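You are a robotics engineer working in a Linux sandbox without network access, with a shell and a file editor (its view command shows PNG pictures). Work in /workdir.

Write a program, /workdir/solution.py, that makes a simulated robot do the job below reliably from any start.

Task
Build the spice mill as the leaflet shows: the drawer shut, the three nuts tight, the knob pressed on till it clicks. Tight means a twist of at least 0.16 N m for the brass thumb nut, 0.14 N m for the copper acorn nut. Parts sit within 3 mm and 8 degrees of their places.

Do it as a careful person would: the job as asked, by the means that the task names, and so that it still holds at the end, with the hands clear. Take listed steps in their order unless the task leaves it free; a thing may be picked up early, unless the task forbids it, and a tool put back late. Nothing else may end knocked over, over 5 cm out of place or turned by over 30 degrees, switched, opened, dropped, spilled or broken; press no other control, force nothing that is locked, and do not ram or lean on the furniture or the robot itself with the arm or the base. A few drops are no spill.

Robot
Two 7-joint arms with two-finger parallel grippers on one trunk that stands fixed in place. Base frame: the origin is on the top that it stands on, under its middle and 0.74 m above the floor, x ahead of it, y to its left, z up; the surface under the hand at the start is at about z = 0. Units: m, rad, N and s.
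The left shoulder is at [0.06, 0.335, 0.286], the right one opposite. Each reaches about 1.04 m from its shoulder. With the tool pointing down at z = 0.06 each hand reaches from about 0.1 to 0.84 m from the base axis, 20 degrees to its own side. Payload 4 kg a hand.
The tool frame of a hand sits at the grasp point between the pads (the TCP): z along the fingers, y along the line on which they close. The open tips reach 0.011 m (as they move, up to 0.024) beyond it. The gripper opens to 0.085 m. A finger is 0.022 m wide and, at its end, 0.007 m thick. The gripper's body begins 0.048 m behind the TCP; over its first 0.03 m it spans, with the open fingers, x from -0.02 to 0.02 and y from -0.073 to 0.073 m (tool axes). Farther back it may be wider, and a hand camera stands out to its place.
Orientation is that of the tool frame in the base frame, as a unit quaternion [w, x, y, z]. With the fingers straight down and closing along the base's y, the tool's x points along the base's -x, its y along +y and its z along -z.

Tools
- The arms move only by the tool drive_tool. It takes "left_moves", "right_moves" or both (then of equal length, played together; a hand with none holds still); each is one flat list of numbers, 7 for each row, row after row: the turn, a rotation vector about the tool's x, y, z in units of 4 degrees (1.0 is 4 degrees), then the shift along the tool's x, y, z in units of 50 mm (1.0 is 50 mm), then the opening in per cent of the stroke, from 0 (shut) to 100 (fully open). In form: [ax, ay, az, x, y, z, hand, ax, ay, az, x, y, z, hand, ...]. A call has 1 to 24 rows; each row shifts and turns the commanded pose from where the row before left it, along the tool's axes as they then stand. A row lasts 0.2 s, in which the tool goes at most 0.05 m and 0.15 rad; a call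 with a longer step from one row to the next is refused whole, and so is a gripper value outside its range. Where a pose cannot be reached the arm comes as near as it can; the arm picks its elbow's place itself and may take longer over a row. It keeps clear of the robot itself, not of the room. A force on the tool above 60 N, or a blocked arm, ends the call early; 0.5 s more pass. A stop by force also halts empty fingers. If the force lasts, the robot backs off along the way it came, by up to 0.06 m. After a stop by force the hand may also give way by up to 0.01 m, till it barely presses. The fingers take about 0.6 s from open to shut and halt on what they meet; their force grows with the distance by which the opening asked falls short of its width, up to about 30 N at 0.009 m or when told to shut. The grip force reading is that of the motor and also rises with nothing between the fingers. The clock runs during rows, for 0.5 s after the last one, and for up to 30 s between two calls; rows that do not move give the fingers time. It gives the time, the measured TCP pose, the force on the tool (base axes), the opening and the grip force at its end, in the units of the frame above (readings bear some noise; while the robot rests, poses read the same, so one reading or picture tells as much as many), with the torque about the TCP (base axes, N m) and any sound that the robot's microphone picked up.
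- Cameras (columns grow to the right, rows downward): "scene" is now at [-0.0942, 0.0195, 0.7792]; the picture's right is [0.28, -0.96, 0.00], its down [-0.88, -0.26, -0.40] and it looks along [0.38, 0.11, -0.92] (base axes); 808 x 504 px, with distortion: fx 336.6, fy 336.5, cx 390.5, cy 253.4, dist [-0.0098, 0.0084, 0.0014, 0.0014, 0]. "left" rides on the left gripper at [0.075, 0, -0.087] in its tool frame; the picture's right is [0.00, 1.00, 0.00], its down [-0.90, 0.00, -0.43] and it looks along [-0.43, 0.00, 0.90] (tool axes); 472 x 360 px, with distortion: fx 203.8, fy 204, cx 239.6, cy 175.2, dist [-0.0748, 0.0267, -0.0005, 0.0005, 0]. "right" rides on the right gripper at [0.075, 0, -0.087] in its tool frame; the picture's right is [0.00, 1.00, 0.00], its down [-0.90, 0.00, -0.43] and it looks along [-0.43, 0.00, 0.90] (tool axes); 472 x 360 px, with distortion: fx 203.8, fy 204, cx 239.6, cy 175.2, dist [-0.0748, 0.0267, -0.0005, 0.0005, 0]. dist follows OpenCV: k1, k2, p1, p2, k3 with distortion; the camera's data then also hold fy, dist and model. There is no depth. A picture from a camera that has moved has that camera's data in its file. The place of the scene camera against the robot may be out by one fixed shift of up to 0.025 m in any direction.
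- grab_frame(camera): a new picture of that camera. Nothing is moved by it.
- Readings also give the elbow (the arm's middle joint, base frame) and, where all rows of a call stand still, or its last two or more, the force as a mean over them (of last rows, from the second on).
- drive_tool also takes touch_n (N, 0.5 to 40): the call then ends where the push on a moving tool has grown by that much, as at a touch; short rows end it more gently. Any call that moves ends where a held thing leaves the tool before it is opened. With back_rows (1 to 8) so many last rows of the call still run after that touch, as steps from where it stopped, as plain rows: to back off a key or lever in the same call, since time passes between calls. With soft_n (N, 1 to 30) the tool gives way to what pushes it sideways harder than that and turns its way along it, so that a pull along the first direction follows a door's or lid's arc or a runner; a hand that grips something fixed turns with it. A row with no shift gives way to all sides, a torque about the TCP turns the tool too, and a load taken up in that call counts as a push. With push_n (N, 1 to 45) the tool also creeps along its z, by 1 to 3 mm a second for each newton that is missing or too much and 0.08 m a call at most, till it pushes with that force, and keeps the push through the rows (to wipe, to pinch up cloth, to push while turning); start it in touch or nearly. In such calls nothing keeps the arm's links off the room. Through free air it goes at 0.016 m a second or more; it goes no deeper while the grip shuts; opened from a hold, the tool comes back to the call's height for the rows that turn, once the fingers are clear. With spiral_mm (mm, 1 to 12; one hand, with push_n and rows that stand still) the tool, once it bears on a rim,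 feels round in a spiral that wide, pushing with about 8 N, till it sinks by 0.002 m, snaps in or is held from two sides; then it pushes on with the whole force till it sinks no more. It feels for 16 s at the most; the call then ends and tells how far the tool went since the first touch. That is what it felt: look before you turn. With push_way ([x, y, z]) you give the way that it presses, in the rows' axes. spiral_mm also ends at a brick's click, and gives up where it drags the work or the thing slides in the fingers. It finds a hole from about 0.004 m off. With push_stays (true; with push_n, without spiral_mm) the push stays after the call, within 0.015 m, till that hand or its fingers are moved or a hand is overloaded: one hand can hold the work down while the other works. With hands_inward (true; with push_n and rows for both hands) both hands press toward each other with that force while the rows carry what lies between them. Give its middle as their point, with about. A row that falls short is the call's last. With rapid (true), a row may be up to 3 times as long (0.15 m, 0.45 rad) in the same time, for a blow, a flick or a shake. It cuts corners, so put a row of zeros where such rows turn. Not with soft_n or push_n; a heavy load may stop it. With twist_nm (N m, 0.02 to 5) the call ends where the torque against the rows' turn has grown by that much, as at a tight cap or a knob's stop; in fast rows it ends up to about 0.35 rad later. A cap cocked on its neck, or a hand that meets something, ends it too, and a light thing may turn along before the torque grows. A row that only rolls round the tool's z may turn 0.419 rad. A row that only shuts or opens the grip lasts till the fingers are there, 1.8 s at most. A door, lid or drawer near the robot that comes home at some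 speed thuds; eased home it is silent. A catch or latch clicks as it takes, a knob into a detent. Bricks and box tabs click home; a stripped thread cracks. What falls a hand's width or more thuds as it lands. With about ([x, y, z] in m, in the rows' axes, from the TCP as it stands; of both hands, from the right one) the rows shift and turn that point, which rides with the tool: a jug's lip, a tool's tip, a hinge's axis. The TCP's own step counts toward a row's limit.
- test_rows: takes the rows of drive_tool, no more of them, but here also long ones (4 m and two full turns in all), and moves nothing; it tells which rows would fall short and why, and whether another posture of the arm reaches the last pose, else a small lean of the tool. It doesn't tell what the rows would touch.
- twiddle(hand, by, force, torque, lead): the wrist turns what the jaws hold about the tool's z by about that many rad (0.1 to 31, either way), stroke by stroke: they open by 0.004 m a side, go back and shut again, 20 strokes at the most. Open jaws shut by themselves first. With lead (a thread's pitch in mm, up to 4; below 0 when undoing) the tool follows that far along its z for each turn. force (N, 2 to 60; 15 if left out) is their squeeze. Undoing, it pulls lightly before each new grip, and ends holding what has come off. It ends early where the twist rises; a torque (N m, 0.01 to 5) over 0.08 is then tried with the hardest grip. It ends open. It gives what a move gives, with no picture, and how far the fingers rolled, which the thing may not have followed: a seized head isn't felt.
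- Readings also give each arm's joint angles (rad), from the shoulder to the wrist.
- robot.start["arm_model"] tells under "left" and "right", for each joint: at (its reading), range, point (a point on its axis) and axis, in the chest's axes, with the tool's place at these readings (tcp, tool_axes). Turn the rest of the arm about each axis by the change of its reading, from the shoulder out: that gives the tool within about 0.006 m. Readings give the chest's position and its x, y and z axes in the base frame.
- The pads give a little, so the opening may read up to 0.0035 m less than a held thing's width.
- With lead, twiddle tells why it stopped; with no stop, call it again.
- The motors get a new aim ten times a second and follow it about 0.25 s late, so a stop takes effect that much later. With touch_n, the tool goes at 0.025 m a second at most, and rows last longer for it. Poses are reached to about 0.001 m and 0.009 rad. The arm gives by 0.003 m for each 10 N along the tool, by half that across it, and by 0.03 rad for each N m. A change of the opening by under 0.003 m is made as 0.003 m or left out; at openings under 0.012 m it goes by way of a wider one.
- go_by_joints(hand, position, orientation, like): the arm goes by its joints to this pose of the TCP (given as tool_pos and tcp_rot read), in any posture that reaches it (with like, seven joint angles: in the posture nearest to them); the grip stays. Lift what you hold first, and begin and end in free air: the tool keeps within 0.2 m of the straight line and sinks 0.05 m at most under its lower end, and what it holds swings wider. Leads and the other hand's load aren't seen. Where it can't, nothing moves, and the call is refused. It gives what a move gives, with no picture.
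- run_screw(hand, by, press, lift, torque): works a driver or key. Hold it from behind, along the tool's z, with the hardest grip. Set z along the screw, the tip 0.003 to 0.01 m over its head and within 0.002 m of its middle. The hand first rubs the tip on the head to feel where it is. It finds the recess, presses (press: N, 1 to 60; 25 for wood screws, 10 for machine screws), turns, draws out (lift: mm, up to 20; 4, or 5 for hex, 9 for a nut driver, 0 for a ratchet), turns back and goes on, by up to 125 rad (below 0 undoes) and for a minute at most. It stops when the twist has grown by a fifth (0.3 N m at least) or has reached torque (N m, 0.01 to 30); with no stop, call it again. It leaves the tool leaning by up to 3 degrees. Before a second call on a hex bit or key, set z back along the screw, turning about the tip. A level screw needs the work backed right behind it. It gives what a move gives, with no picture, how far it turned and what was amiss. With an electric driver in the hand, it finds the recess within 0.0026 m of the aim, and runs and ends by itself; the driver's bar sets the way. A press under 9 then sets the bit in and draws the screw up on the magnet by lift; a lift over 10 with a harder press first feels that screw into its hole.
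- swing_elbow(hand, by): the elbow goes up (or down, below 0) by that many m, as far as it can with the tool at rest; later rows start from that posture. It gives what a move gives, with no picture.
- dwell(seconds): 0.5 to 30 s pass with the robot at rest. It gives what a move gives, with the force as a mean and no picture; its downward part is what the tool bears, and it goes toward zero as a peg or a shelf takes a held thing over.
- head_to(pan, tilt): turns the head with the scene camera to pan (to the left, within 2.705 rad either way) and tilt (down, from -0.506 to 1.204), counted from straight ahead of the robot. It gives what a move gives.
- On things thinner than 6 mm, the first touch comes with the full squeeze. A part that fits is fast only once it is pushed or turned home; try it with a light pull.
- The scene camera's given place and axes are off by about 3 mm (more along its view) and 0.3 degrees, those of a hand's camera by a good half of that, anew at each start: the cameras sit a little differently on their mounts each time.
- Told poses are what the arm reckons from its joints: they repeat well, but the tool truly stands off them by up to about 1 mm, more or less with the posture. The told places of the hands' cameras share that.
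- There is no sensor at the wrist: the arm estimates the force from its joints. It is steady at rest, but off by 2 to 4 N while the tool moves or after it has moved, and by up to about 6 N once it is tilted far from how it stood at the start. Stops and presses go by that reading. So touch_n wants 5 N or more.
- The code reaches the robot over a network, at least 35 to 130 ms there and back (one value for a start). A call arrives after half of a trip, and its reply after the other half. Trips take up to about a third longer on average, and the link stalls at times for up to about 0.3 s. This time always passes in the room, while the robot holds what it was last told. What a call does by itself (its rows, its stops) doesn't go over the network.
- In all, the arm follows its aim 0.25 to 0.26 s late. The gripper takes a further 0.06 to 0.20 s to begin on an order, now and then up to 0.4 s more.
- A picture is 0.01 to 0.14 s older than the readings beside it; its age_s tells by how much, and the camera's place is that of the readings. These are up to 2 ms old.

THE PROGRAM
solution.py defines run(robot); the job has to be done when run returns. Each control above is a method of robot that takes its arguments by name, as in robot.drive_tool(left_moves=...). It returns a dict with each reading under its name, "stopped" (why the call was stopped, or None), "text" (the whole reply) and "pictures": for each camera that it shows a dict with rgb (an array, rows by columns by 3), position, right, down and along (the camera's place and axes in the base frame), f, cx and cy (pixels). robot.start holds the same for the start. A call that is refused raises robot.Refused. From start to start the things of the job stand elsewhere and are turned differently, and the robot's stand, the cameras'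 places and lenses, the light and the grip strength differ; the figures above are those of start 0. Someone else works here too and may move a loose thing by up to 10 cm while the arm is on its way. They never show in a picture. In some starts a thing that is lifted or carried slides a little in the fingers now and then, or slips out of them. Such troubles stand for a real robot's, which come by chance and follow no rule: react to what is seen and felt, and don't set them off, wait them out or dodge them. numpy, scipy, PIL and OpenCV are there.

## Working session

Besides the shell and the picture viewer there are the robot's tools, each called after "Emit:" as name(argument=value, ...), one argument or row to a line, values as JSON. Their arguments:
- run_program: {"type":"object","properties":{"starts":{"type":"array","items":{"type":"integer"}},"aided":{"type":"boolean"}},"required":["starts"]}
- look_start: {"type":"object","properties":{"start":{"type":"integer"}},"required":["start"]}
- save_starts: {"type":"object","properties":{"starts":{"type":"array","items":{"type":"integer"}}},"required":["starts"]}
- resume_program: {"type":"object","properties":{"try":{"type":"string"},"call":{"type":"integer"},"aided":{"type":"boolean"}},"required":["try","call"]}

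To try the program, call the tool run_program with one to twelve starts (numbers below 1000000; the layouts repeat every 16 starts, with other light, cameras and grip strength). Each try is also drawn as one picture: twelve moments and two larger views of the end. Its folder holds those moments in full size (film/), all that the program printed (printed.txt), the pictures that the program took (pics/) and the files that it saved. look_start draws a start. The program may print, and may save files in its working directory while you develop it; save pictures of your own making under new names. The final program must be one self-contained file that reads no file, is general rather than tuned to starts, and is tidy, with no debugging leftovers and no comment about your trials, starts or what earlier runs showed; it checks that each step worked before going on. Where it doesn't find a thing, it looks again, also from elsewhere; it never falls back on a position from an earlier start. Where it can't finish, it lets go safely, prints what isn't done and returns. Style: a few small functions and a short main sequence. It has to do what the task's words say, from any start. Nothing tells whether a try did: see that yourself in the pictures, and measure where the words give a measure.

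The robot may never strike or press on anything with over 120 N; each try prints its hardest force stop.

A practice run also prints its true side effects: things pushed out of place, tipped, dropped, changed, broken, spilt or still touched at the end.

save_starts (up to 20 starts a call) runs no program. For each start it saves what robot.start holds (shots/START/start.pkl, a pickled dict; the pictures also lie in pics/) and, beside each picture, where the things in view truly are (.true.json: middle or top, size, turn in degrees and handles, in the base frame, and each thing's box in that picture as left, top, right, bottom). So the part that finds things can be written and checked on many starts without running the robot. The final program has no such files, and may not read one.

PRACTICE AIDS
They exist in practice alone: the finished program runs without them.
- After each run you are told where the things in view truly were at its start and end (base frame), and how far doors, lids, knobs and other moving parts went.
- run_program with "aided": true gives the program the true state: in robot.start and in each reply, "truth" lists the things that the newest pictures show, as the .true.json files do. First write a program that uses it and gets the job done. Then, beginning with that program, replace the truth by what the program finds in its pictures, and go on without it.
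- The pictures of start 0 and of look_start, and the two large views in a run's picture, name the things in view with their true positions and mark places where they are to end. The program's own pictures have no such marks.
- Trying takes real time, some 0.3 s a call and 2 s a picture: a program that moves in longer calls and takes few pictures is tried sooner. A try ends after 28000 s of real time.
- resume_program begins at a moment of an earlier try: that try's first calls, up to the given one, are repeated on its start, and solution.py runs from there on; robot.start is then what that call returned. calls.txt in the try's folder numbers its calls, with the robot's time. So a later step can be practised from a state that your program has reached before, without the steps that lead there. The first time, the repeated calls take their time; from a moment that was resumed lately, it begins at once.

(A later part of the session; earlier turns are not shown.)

View /workdir/v/m0.png

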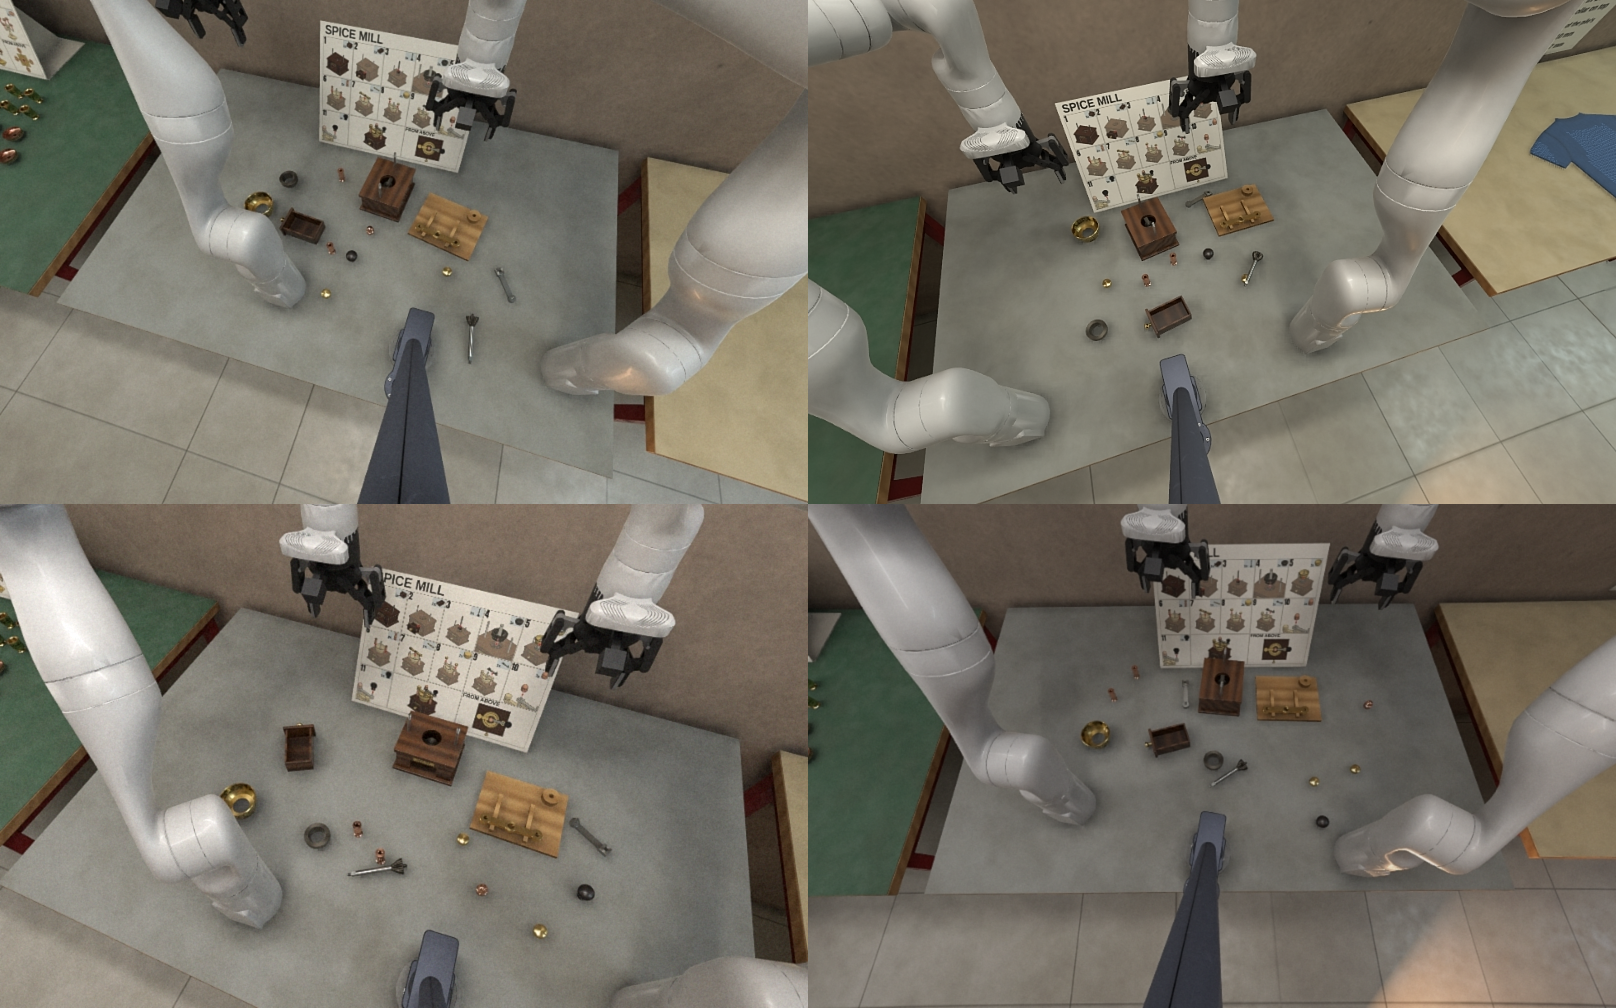

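View /workdir/v/m1.png

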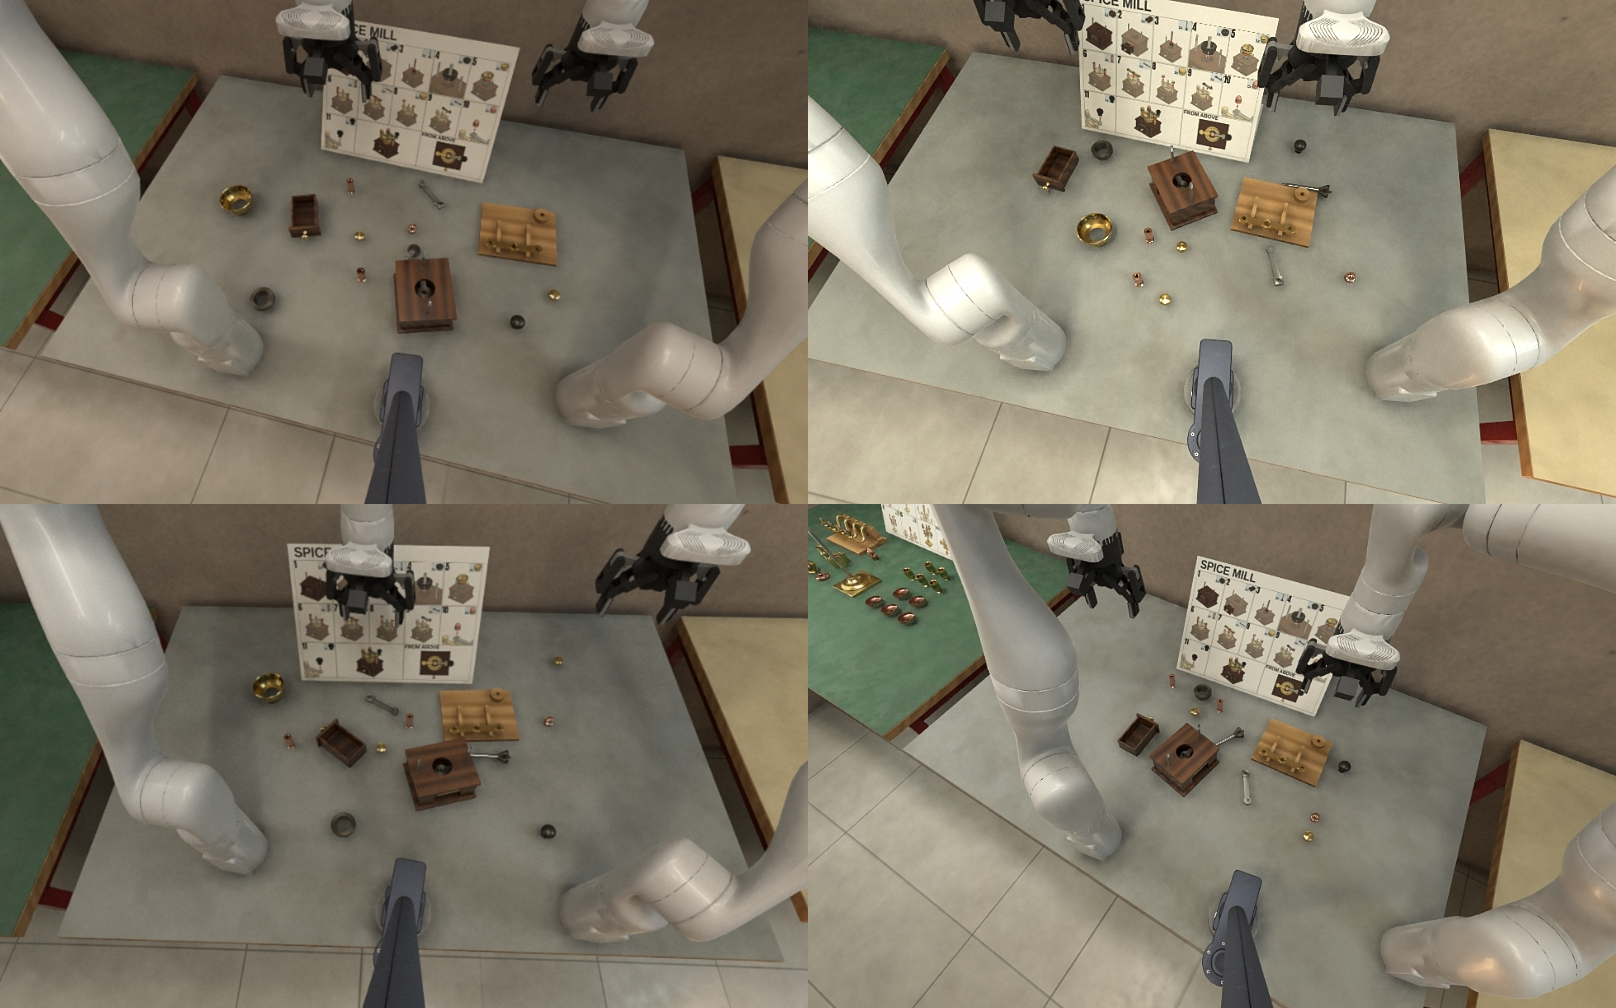

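View /workdir/v/m2.png

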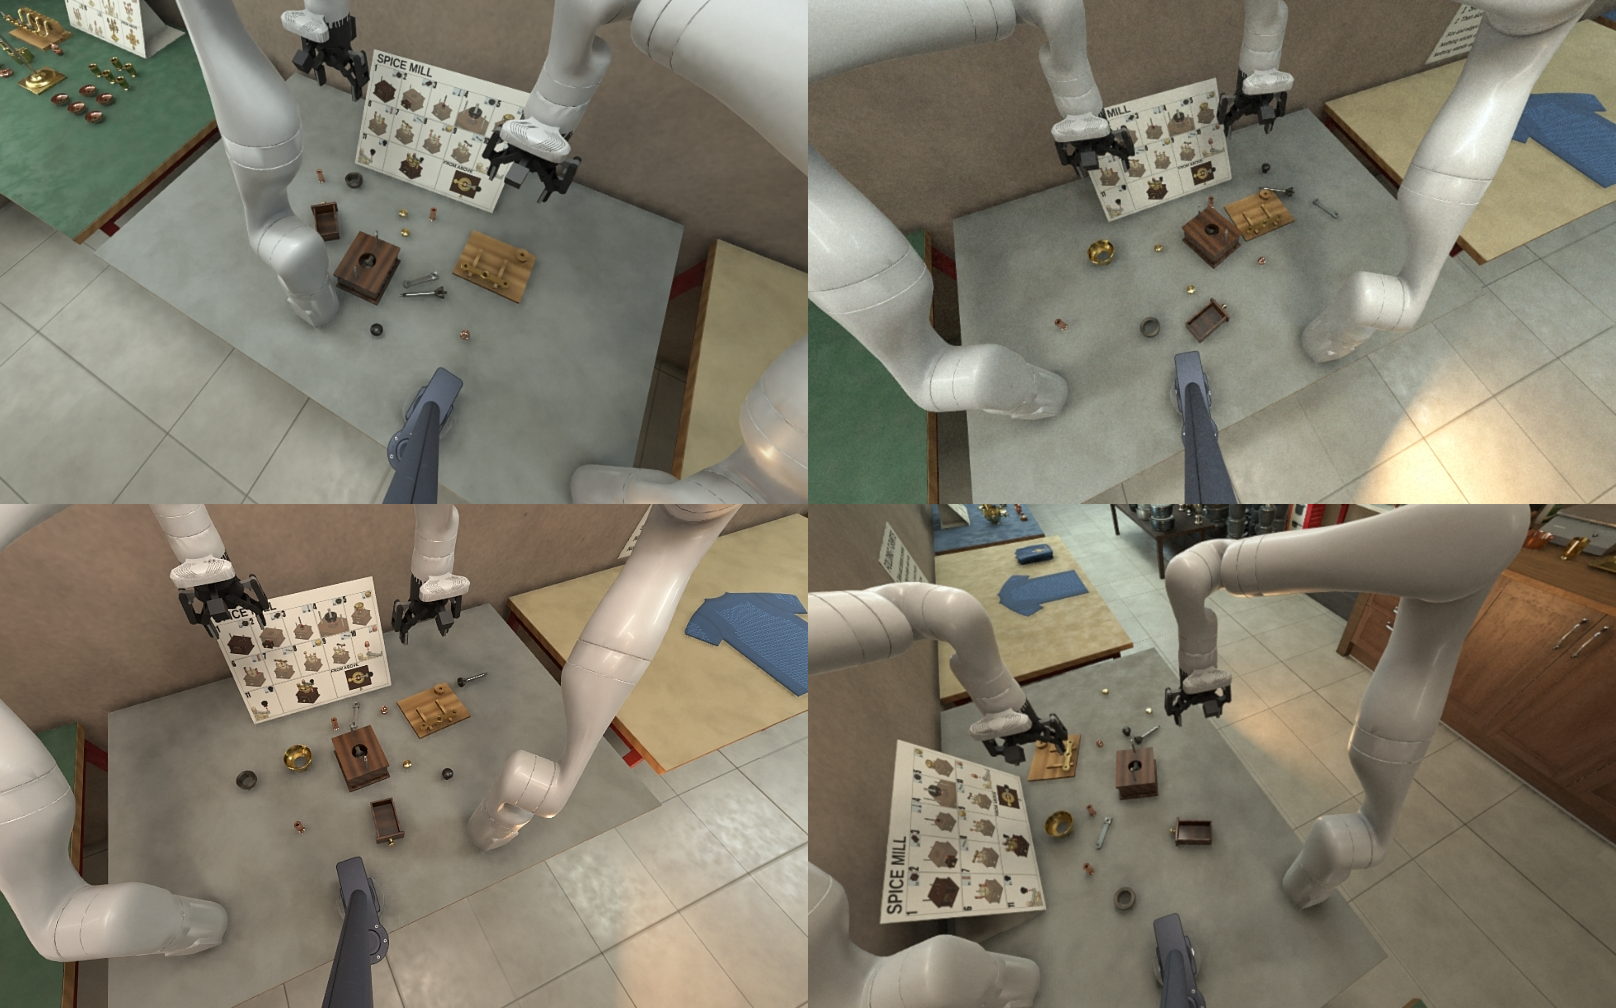

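View /workdir/v/m3.png

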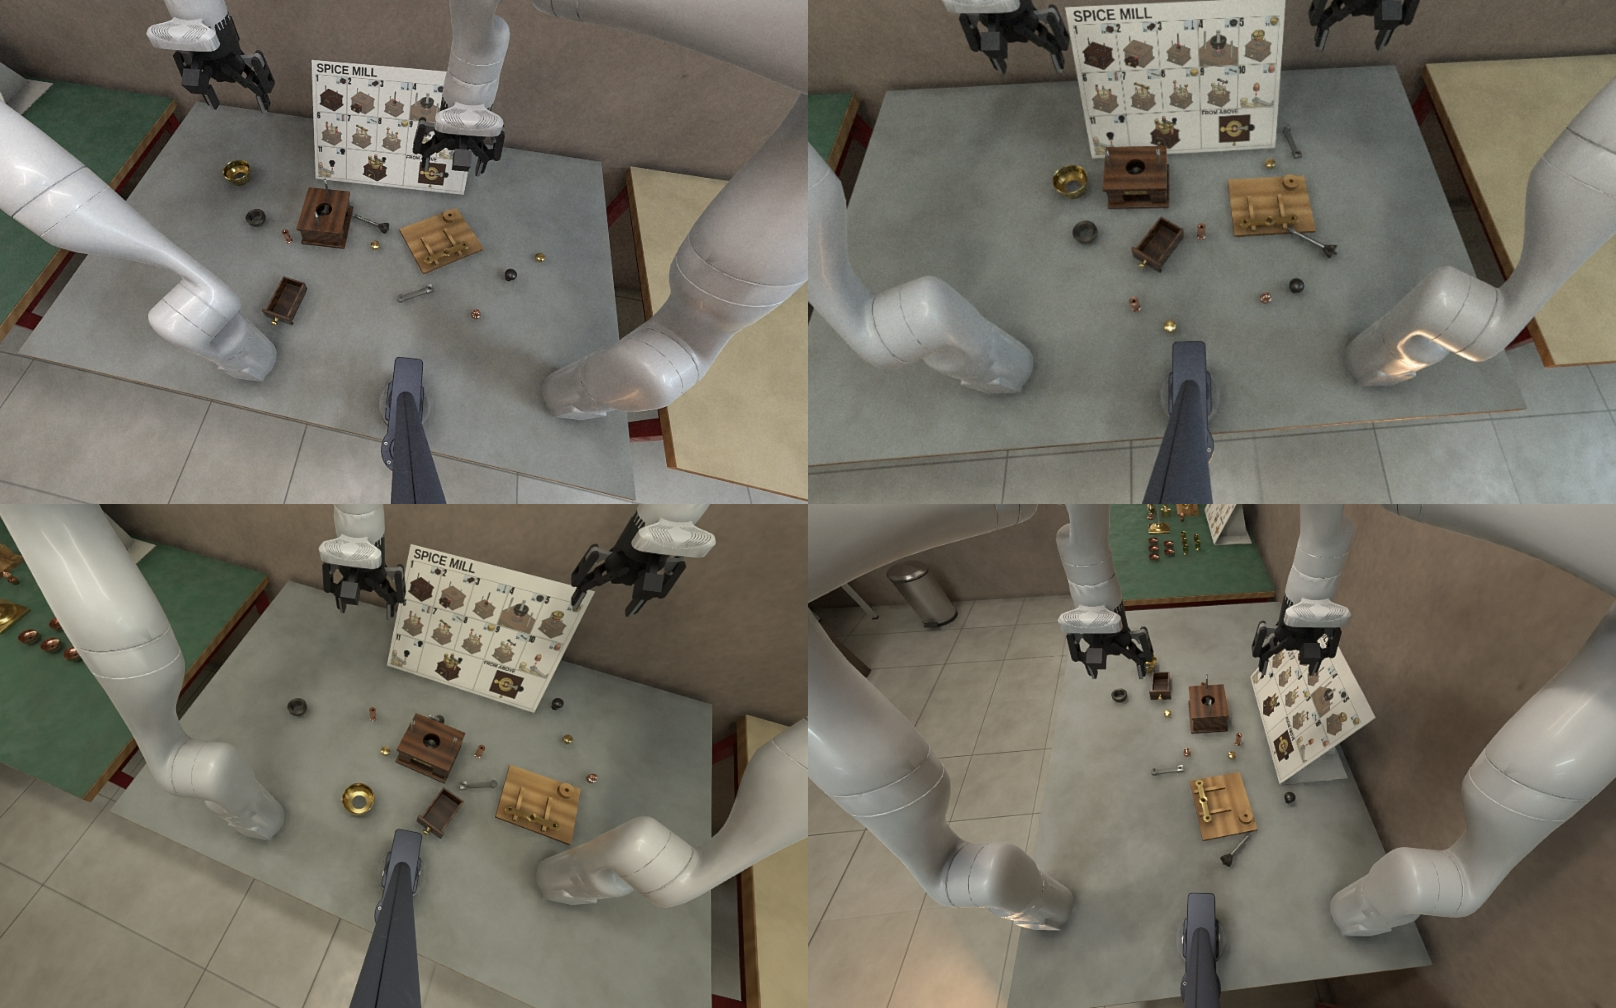

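```bash
cd /workdir
cat > devlib.py <<'E'
import numpy as np, cv2, pickle, time
from scipy.spatial.transform import Rotation as Rot
np.set_printoptions(precision=4, suppress=True, linewidth=160)
CAM_P=np.array([0.075,0,-0.087]); a_=np.radians(25.5)
CAM_R=np.array([[0,1,0],[-np.cos(a_),0,-np.sin(a_)],[-np.sin(a_),0,np.cos(a_)]]).T
def quat2R(q): return Rot.from_quat([q[1],q[2],q[3],q[0]]).as_matrix()
def R2quat(R):
    q=Rot.from_matrix(R).as_quat(); return [q[3],q[0],q[1],q[2]]
def rz(a): return Rot.from_rotvec([0,0,a]).as_matrix()
def ry(a): return Rot.from_rotvec([0,a,0]).as_matrix()
def rx(a): return Rot.from_rotvec([a,0,0]).as_matrix()
DOWN=np.diag([-1.,1,-1])
class Bot:
    def __init__(s,robot):
        s.r=robot; s.last=robot.start; s.open={'left':100,'right':100}; s.pics=[]
    def pose(s,h): return np.array(s.last[h+'_tool_pos']),quat2R(s.last[h+'_tcp_rot'])
    def call(s,name,**k):
        s.last=getattr(s.r,name)(**k); return s.last
    def rows(s,h,way,step=0.048,turn=0.14):
        p,R=s.pose(h); rows=[]
        for P,Q in way:
            P=np.array(P,float); Q=R if Q is None else Q
            rv=Rot.from_matrix(R.T@Q).as_rotvec()
            n=max(1,int(np.ceil(max(np.linalg.norm(P-p)/step,np.linalg.norm(rv)/turn))))
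            d=(P-p)/n; dR=Rot.from_rotvec(rv/n).as_matrix()
            for i in range(n):
                rows.append(list(rv/n/np.radians(4))+list(R.T@d/0.05)+[s.open[h]]); R=R@dR
            p=P
        return rows
    def play(s,h,rows,**k):
        for i in range(0,len(rows),24):
            r=s.call('drive_tool',**{h+'_moves':[float(x) for row in rows[i:i+24] for x in row]},**k)
            if r['stopped']: print('STOP',r['stopped']); break
        return r
    def go(s,h,P,Q=None,step=0.048,turn=0.14,**k): return s.play(h,s.rows(h,[(P,Q)],step,turn),**k)
    def grip(s,h,o,n=1):
        s.open[h]=o; return s.play(h,[[0]*6+[o]]*n)
    def pic(s,c,tag=''):
        r=s.r.grab_frame(camera=c); p=dict(r['pictures'][c]); p['tag']=tag; p['cam']=c
        p['read']={k:v for k,v in r.items() if k not in('pictures','text')}
        s.pics.append(p); return p
    def save(s,name='pics.pkl'): pickle.dump(s.pics,open(name,'wb'))
def tool_for_cam(c,look,yaw):
    """camera at c looking at look; picture's down leans along yaw"""
    z=np.array(look,float)-c; z/=np.linalg.norm(z)
    x=np.array([-np.sin(yaw),np.cos(yaw),0]); x-=z*(x@z); x/=np.linalg.norm(x)
    C=np.array([x,np.cross(z,x),z]).T
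    R=C@CAM_R.T
    return c-R@CAM_P,R
E
cat devlib.py > solution.py; cat >> solution.py <<'E'
def run(robot):
    b=Bot(robot)
    t=time.time()
    r=b.go('right',[0.35,-0.2,0.33]); print(r['text']); print(r.keys(), r['pictures'].keys(), time.time()-t)
    n=np.array([-0.81,0,0.59]); u=np.array([0.59,0,0.81]); c0=np.array([0.607,0.212,0.133])
    b.grip('left',100)
    for y,v in [(0,0),(0.14,0.09),(0.05,0.09),(-0.05,0.09),(-0.14,0.09),(-0.14,0.0),(-0.05,0.0),(0.05,0.0),(0.14,0.0),(0.14,-0.07),(0.0,-0.07),(-0.14,-0.07)]:
        L=c0+[0,y,0]+u*(v+0.03)
        d=0.27 if (y,v)==(0,0) else 0.15
        p,R=tool_for_cam(L+n*d,L,0)
        r=b.go('left',p,R); print(p,b.pose('left')[0],r['time'],r['left_joint angles'])
        b.pic('left','leaf')
    b.save()
    print(time.time()-t)
E
```

```text
(no output)
```

Emit:
run_program(
  starts=[0],
  aided=true,
)

```text
start 0: the program ran to its end; ended at 21 s after 26 calls; force stops 0; side effects: none; picture: runs/003_start0/film.png
truly, at the start (base frame, m): wooden mill box middle [0.382, 0.169, 0.064], turned 175.0 degrees; small wooden drawer middle [0.221, 0.357, 0.02], turned 176.0 degrees; steel burr spindle middle [0.068, -0.123, 0.01], turned 100.0 degrees; iron burr ring middle [0.35, 0.447, 0.011], turned -83.0 degrees; brass hopper middle [0.245, 0.482, 0.019], turned 17.0 degrees; brass bridge bar middle [0.295, 0.012, 0.022], turned -101.0 degrees; copper pillar middle [0.183, 0.258, 0.02], turned -112.0 degrees; copper pillar middle [0.402, 0.309, 0.02], turned -139.0 degrees; steel crank middle [0.218, -0.18, 0.012], turned -147.0 degrees; brass thumb nut middle [0.072, 0.231, 0.008], turned 101.0 degrees; brass thumb nut middle [0.21, -0.035, 0.008], turned -53.0 degrees; copper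 acorn nut middle [0.265, 0.182, 0.012], turned 17.0 degrees; black crank knob middle [0.179, 0.202, 0.016], turned -153.0 degrees; wooden parts board middle [0.34, -0.01, 0.011], turned -101.0 degrees; leaflet middle [0.607, 0.212, 0.133], turned -89.0 degrees
truly, at the end (base frame, m): wooden mill box middle [0.382, 0.169, 0.064], turned 175.0 degrees; small wooden drawer middle [0.221, 0.357, 0.02], turned 176.0 degrees; steel burr spindle middle [0.068, -0.123, 0.01], turned 100.0 degrees; brass bridge bar middle [0.295, 0.012, 0.022], turned -101.0 degrees; copper pillar middle [0.183, 0.258, 0.02], turned -112.0 degrees; copper pillar middle [0.402, 0.309, 0.02], turned -139.0 degrees; steel crank middle [0.218, -0.18, 0.012], turned -147.0 degrees; brass thumb nut middle [0.072, 0.231, 0.008], turned 101.0 degrees; brass thumb nut middle [0.21, -0.035, 0.008], turned -53.0 degrees; copper acorn nut middle [0.265, 0.182, 0.012], turned 17.0 degrees; black crank knob middle [0.179, 0.202, 0.016], turned -153.0 degrees; leaflet middle [0.613, 0.215, 0.133], turned -90.0 degrees; wooden parts board middle [0.34, -0.01, 0.011], turned -101.0 degrees
os: [0.4427, 0.5404, 0.3448]
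left_tcp_rot: [0.0, 0.0, 1.0, 0.0]
left_ft_force: [-0.6, 0.2, 0.3]
left_torque: [-0.04, -0.14, 0.04]
left_opening: 0.0853
left_grasp_force: 0.1
left_joint angles: [-0.017, 0.337, 0.71, 1.396, -0.218, 1.487, -2.423]
left_elbow: [0.2029, 0.3392, 0.6821]
right_tool_pos: [0.3505, -0.2006, 0.33]
right_tcp_rot: [0.0, 0.001, 1.0, 0.002]
right_ft_force: [-0.2, -2.2, 0.3]
right_torque: [0.22, 0.13, 0.19]
right_opening: 0.0853
right_grasp_force: 0.1
right_joint angles: [0.503, 0.023, 0.094, 1.763, -0.005, 1.354, 2.731]
right_elbow: [0.0713, -0.3301, 0.7059]
right joints allow a turn about the tool's z of: [5.76, -0.175]
chest position: [-0.0, 0.0, 0.2859]
chest axes: [[1.0, -0.0001, 0.0], [0.0001, 1.0, 0.0], [0.0, 0.0, 1.0]]
head pan, tilt: [0.288, 1.162]
dict_keys(['stopped', 'text', 'time', 'left_tool_pos', 'left_tcp_rot', 'left_ft_force', 'left_torque', 'left_opening', 'left_grasp_force', 'left_joint angles', 'left_elbow', 'right_tool_pos', 'right_tcp_rot', 'right_ft_force', 'right_torque', 'right_opening', 'right_grasp_force', 'right_joint angles', 'right_elbow', "right joints allow a turn about the tool's z of", 'chest position', 'chest axes', 'head pan, tilt', 'truth', 'pictures']) dict_keys([]) 0.7138299942016602
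[0.5134 0.212  0.2758] [0.5134 0.2117 0.2757] 5.5 [1.468, 0.3, 1.382, 1.983, -0.361, 0.628, -3.068]
[0.6637 0.352  0.2779] [0.6641 0.3519 0.2779] 7.2 [0.541, 0.522, 0.934, 1.576, -0.73, 0.843, -2.522]
[0.6637 0.262  0.2779] [0.6635 0.2625 0.2777] 8.3 [0.777, 0.548, 1.0, 1.578, -0.667, 0.803, -2.751]
[0.6637 0.162  0.2779] [0.664  0.1608 0.2779] 9.8 [0.97, 0.646, 1.084, 1.478, -0.668, 0.874, -2.951]
[0.6637 0.072  0.2779] [0.6634 0.072  0.2779] 10.9 [1.121, 0.81, 1.262, 1.335, -0.799, 1.023, -3.065]
[0.6106 0.072  0.205 ] [0.6108 0.0724 0.2046] 12.2 [1.269, 0.841, 1.283, 1.639, -0.935, 0.824, -2.932]
[0.6106 0.162  0.205 ] [0.6113 0.1616 0.2054] 14.0 [1.145, 0.726, 1.241, 1.777, -0.962, 0.738, -2.695]
[0.6106 0.262  0.205 ] [0.6097 0.2621 0.2056] 15.3 [0.934, 0.611, 1.164, 1.883, -1.014, 0.667, -2.405]
[0.6106 0.352  0.205 ] [0.6114 0.3525 0.205 ] 16.4 [0.684, 0.579, 1.108, 1.885, -1.066, 0.716, -2.162]
[0.5693 0.352  0.1483] [0.5691 0.3511 0.1479] 17.6 [0.625, 0.562, 0.96, 2.093, -1.318, 0.529, -1.873]
[0.5693 0.212  0.1483] [0.5695 0.2137 0.148 ] 19.6 [1.028, 0.642, 1.054, 2.033, -1.161, 0.483, -2.37]
[0.5693 0.072  0.1483] [0.5683 0.0716 0.149 ] 20.9 [1.335, 0.838, 1.189, 1.829, -1.011, 0.625, -2.871]
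12.50763726234436
```

```bash
cd /workdir; ls -R runs/003_start0 | head -60; cat runs/003_start0/calls.txt | cut -c1-200 | head; python3 -c "
import cv2,numpy as np,pickle
P=pickle.load(open('runs/003_start0/pics.pkl','rb'))
ims=[cv2.rotate(p['rgb'][:,:,::-1].copy(),cv2.ROTATE_180) for p in P]
cv2.imwrite('v/a.png',np.vstack([np.hstack(ims[i:i+4]) for i in (0,4,8)]))
"
```

```text
runs/003_start0:
calls.txt
film
film.png
pics
pics.pkl
printed.txt
solution.py

runs/003_start0/film:
00_0s.png
01_0s.png
02_5s.png
03_5s.png
04_5s.png
05_11s.png
06_11s.png
07_16s.png
08_16s.png
09_16s.png
10_21s.png
11_21s.png

runs/003_start0/pics:
000_left.json
000_left.png
000_right.json
000_right.png
000_scene.json
000_scene.png
005_left.json
005_left.png
007_left.json
007_left.png
009_left.json
009_left.png
011_left.json
011_left.png
014_left.json
014_left.png
016_left.json
016_left.png
018_left.json
018_left.png
020_left.json
020_left.png
023_left.json
023_left.png
025_left.json
025_left.png
027_left.json
027_left.png
029_left.json
029_left.png
1 1.7 s drive_tool
2 2.5 s drive_tool
3 5.5 s drive_tool
4 5.6 s grab_frame
5 7.2 s drive_tool
6 7.3 s grab_frame
7 8.3 s drive_tool
8 8.4 s grab_frame
9 9.8 s drive_tool
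10 9.9 s grab_frame
```

View /workdir/v/a.png

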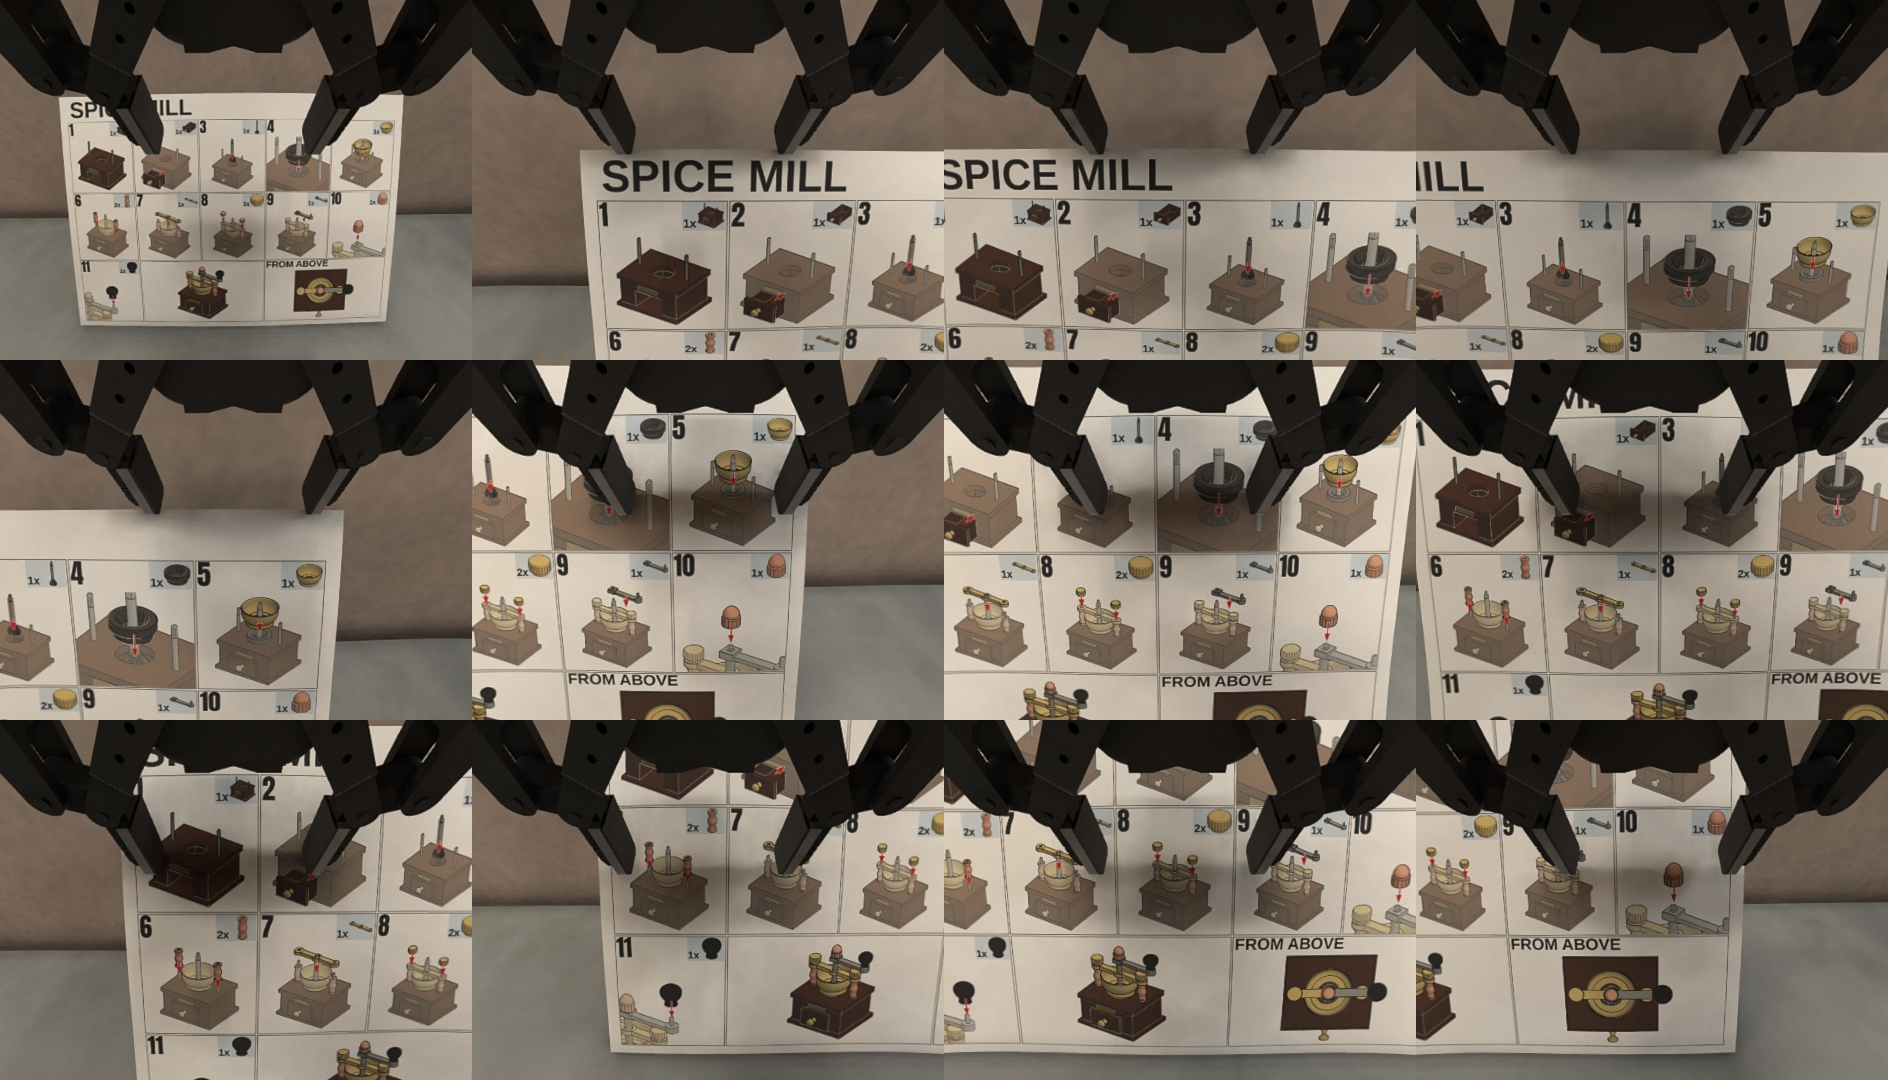

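```bash
cd /workdir; python3 -c "
import cv2,numpy as np,pickle
P=pickle.load(open('runs/003_start0/pics.pkl','rb'))
ims=[cv2.rotate(p['rgb'][:,:,::-1].copy(),cv2.ROTATE_180) for p in P]
def g(im): return (255*(im/255.)**0.6).astype(np.uint8)
up=lambda im:cv2.resize(g(im),None,fx=4,fy=4,interpolation=cv2.INTER_LANCZOS4)
cv2.imwrite('v/a.png',np.vstack([up(ims[2][200:330,0:472]),up(ims[3][200:330,0:472])]))
cv2.imwrite('v/b.png',np.vstack([up(ims[7][190:315,0:472]),up(ims[6][190:315,0:472]),up(ims[10][210:335,0:472])]))
"
```

```text
(no output)
```

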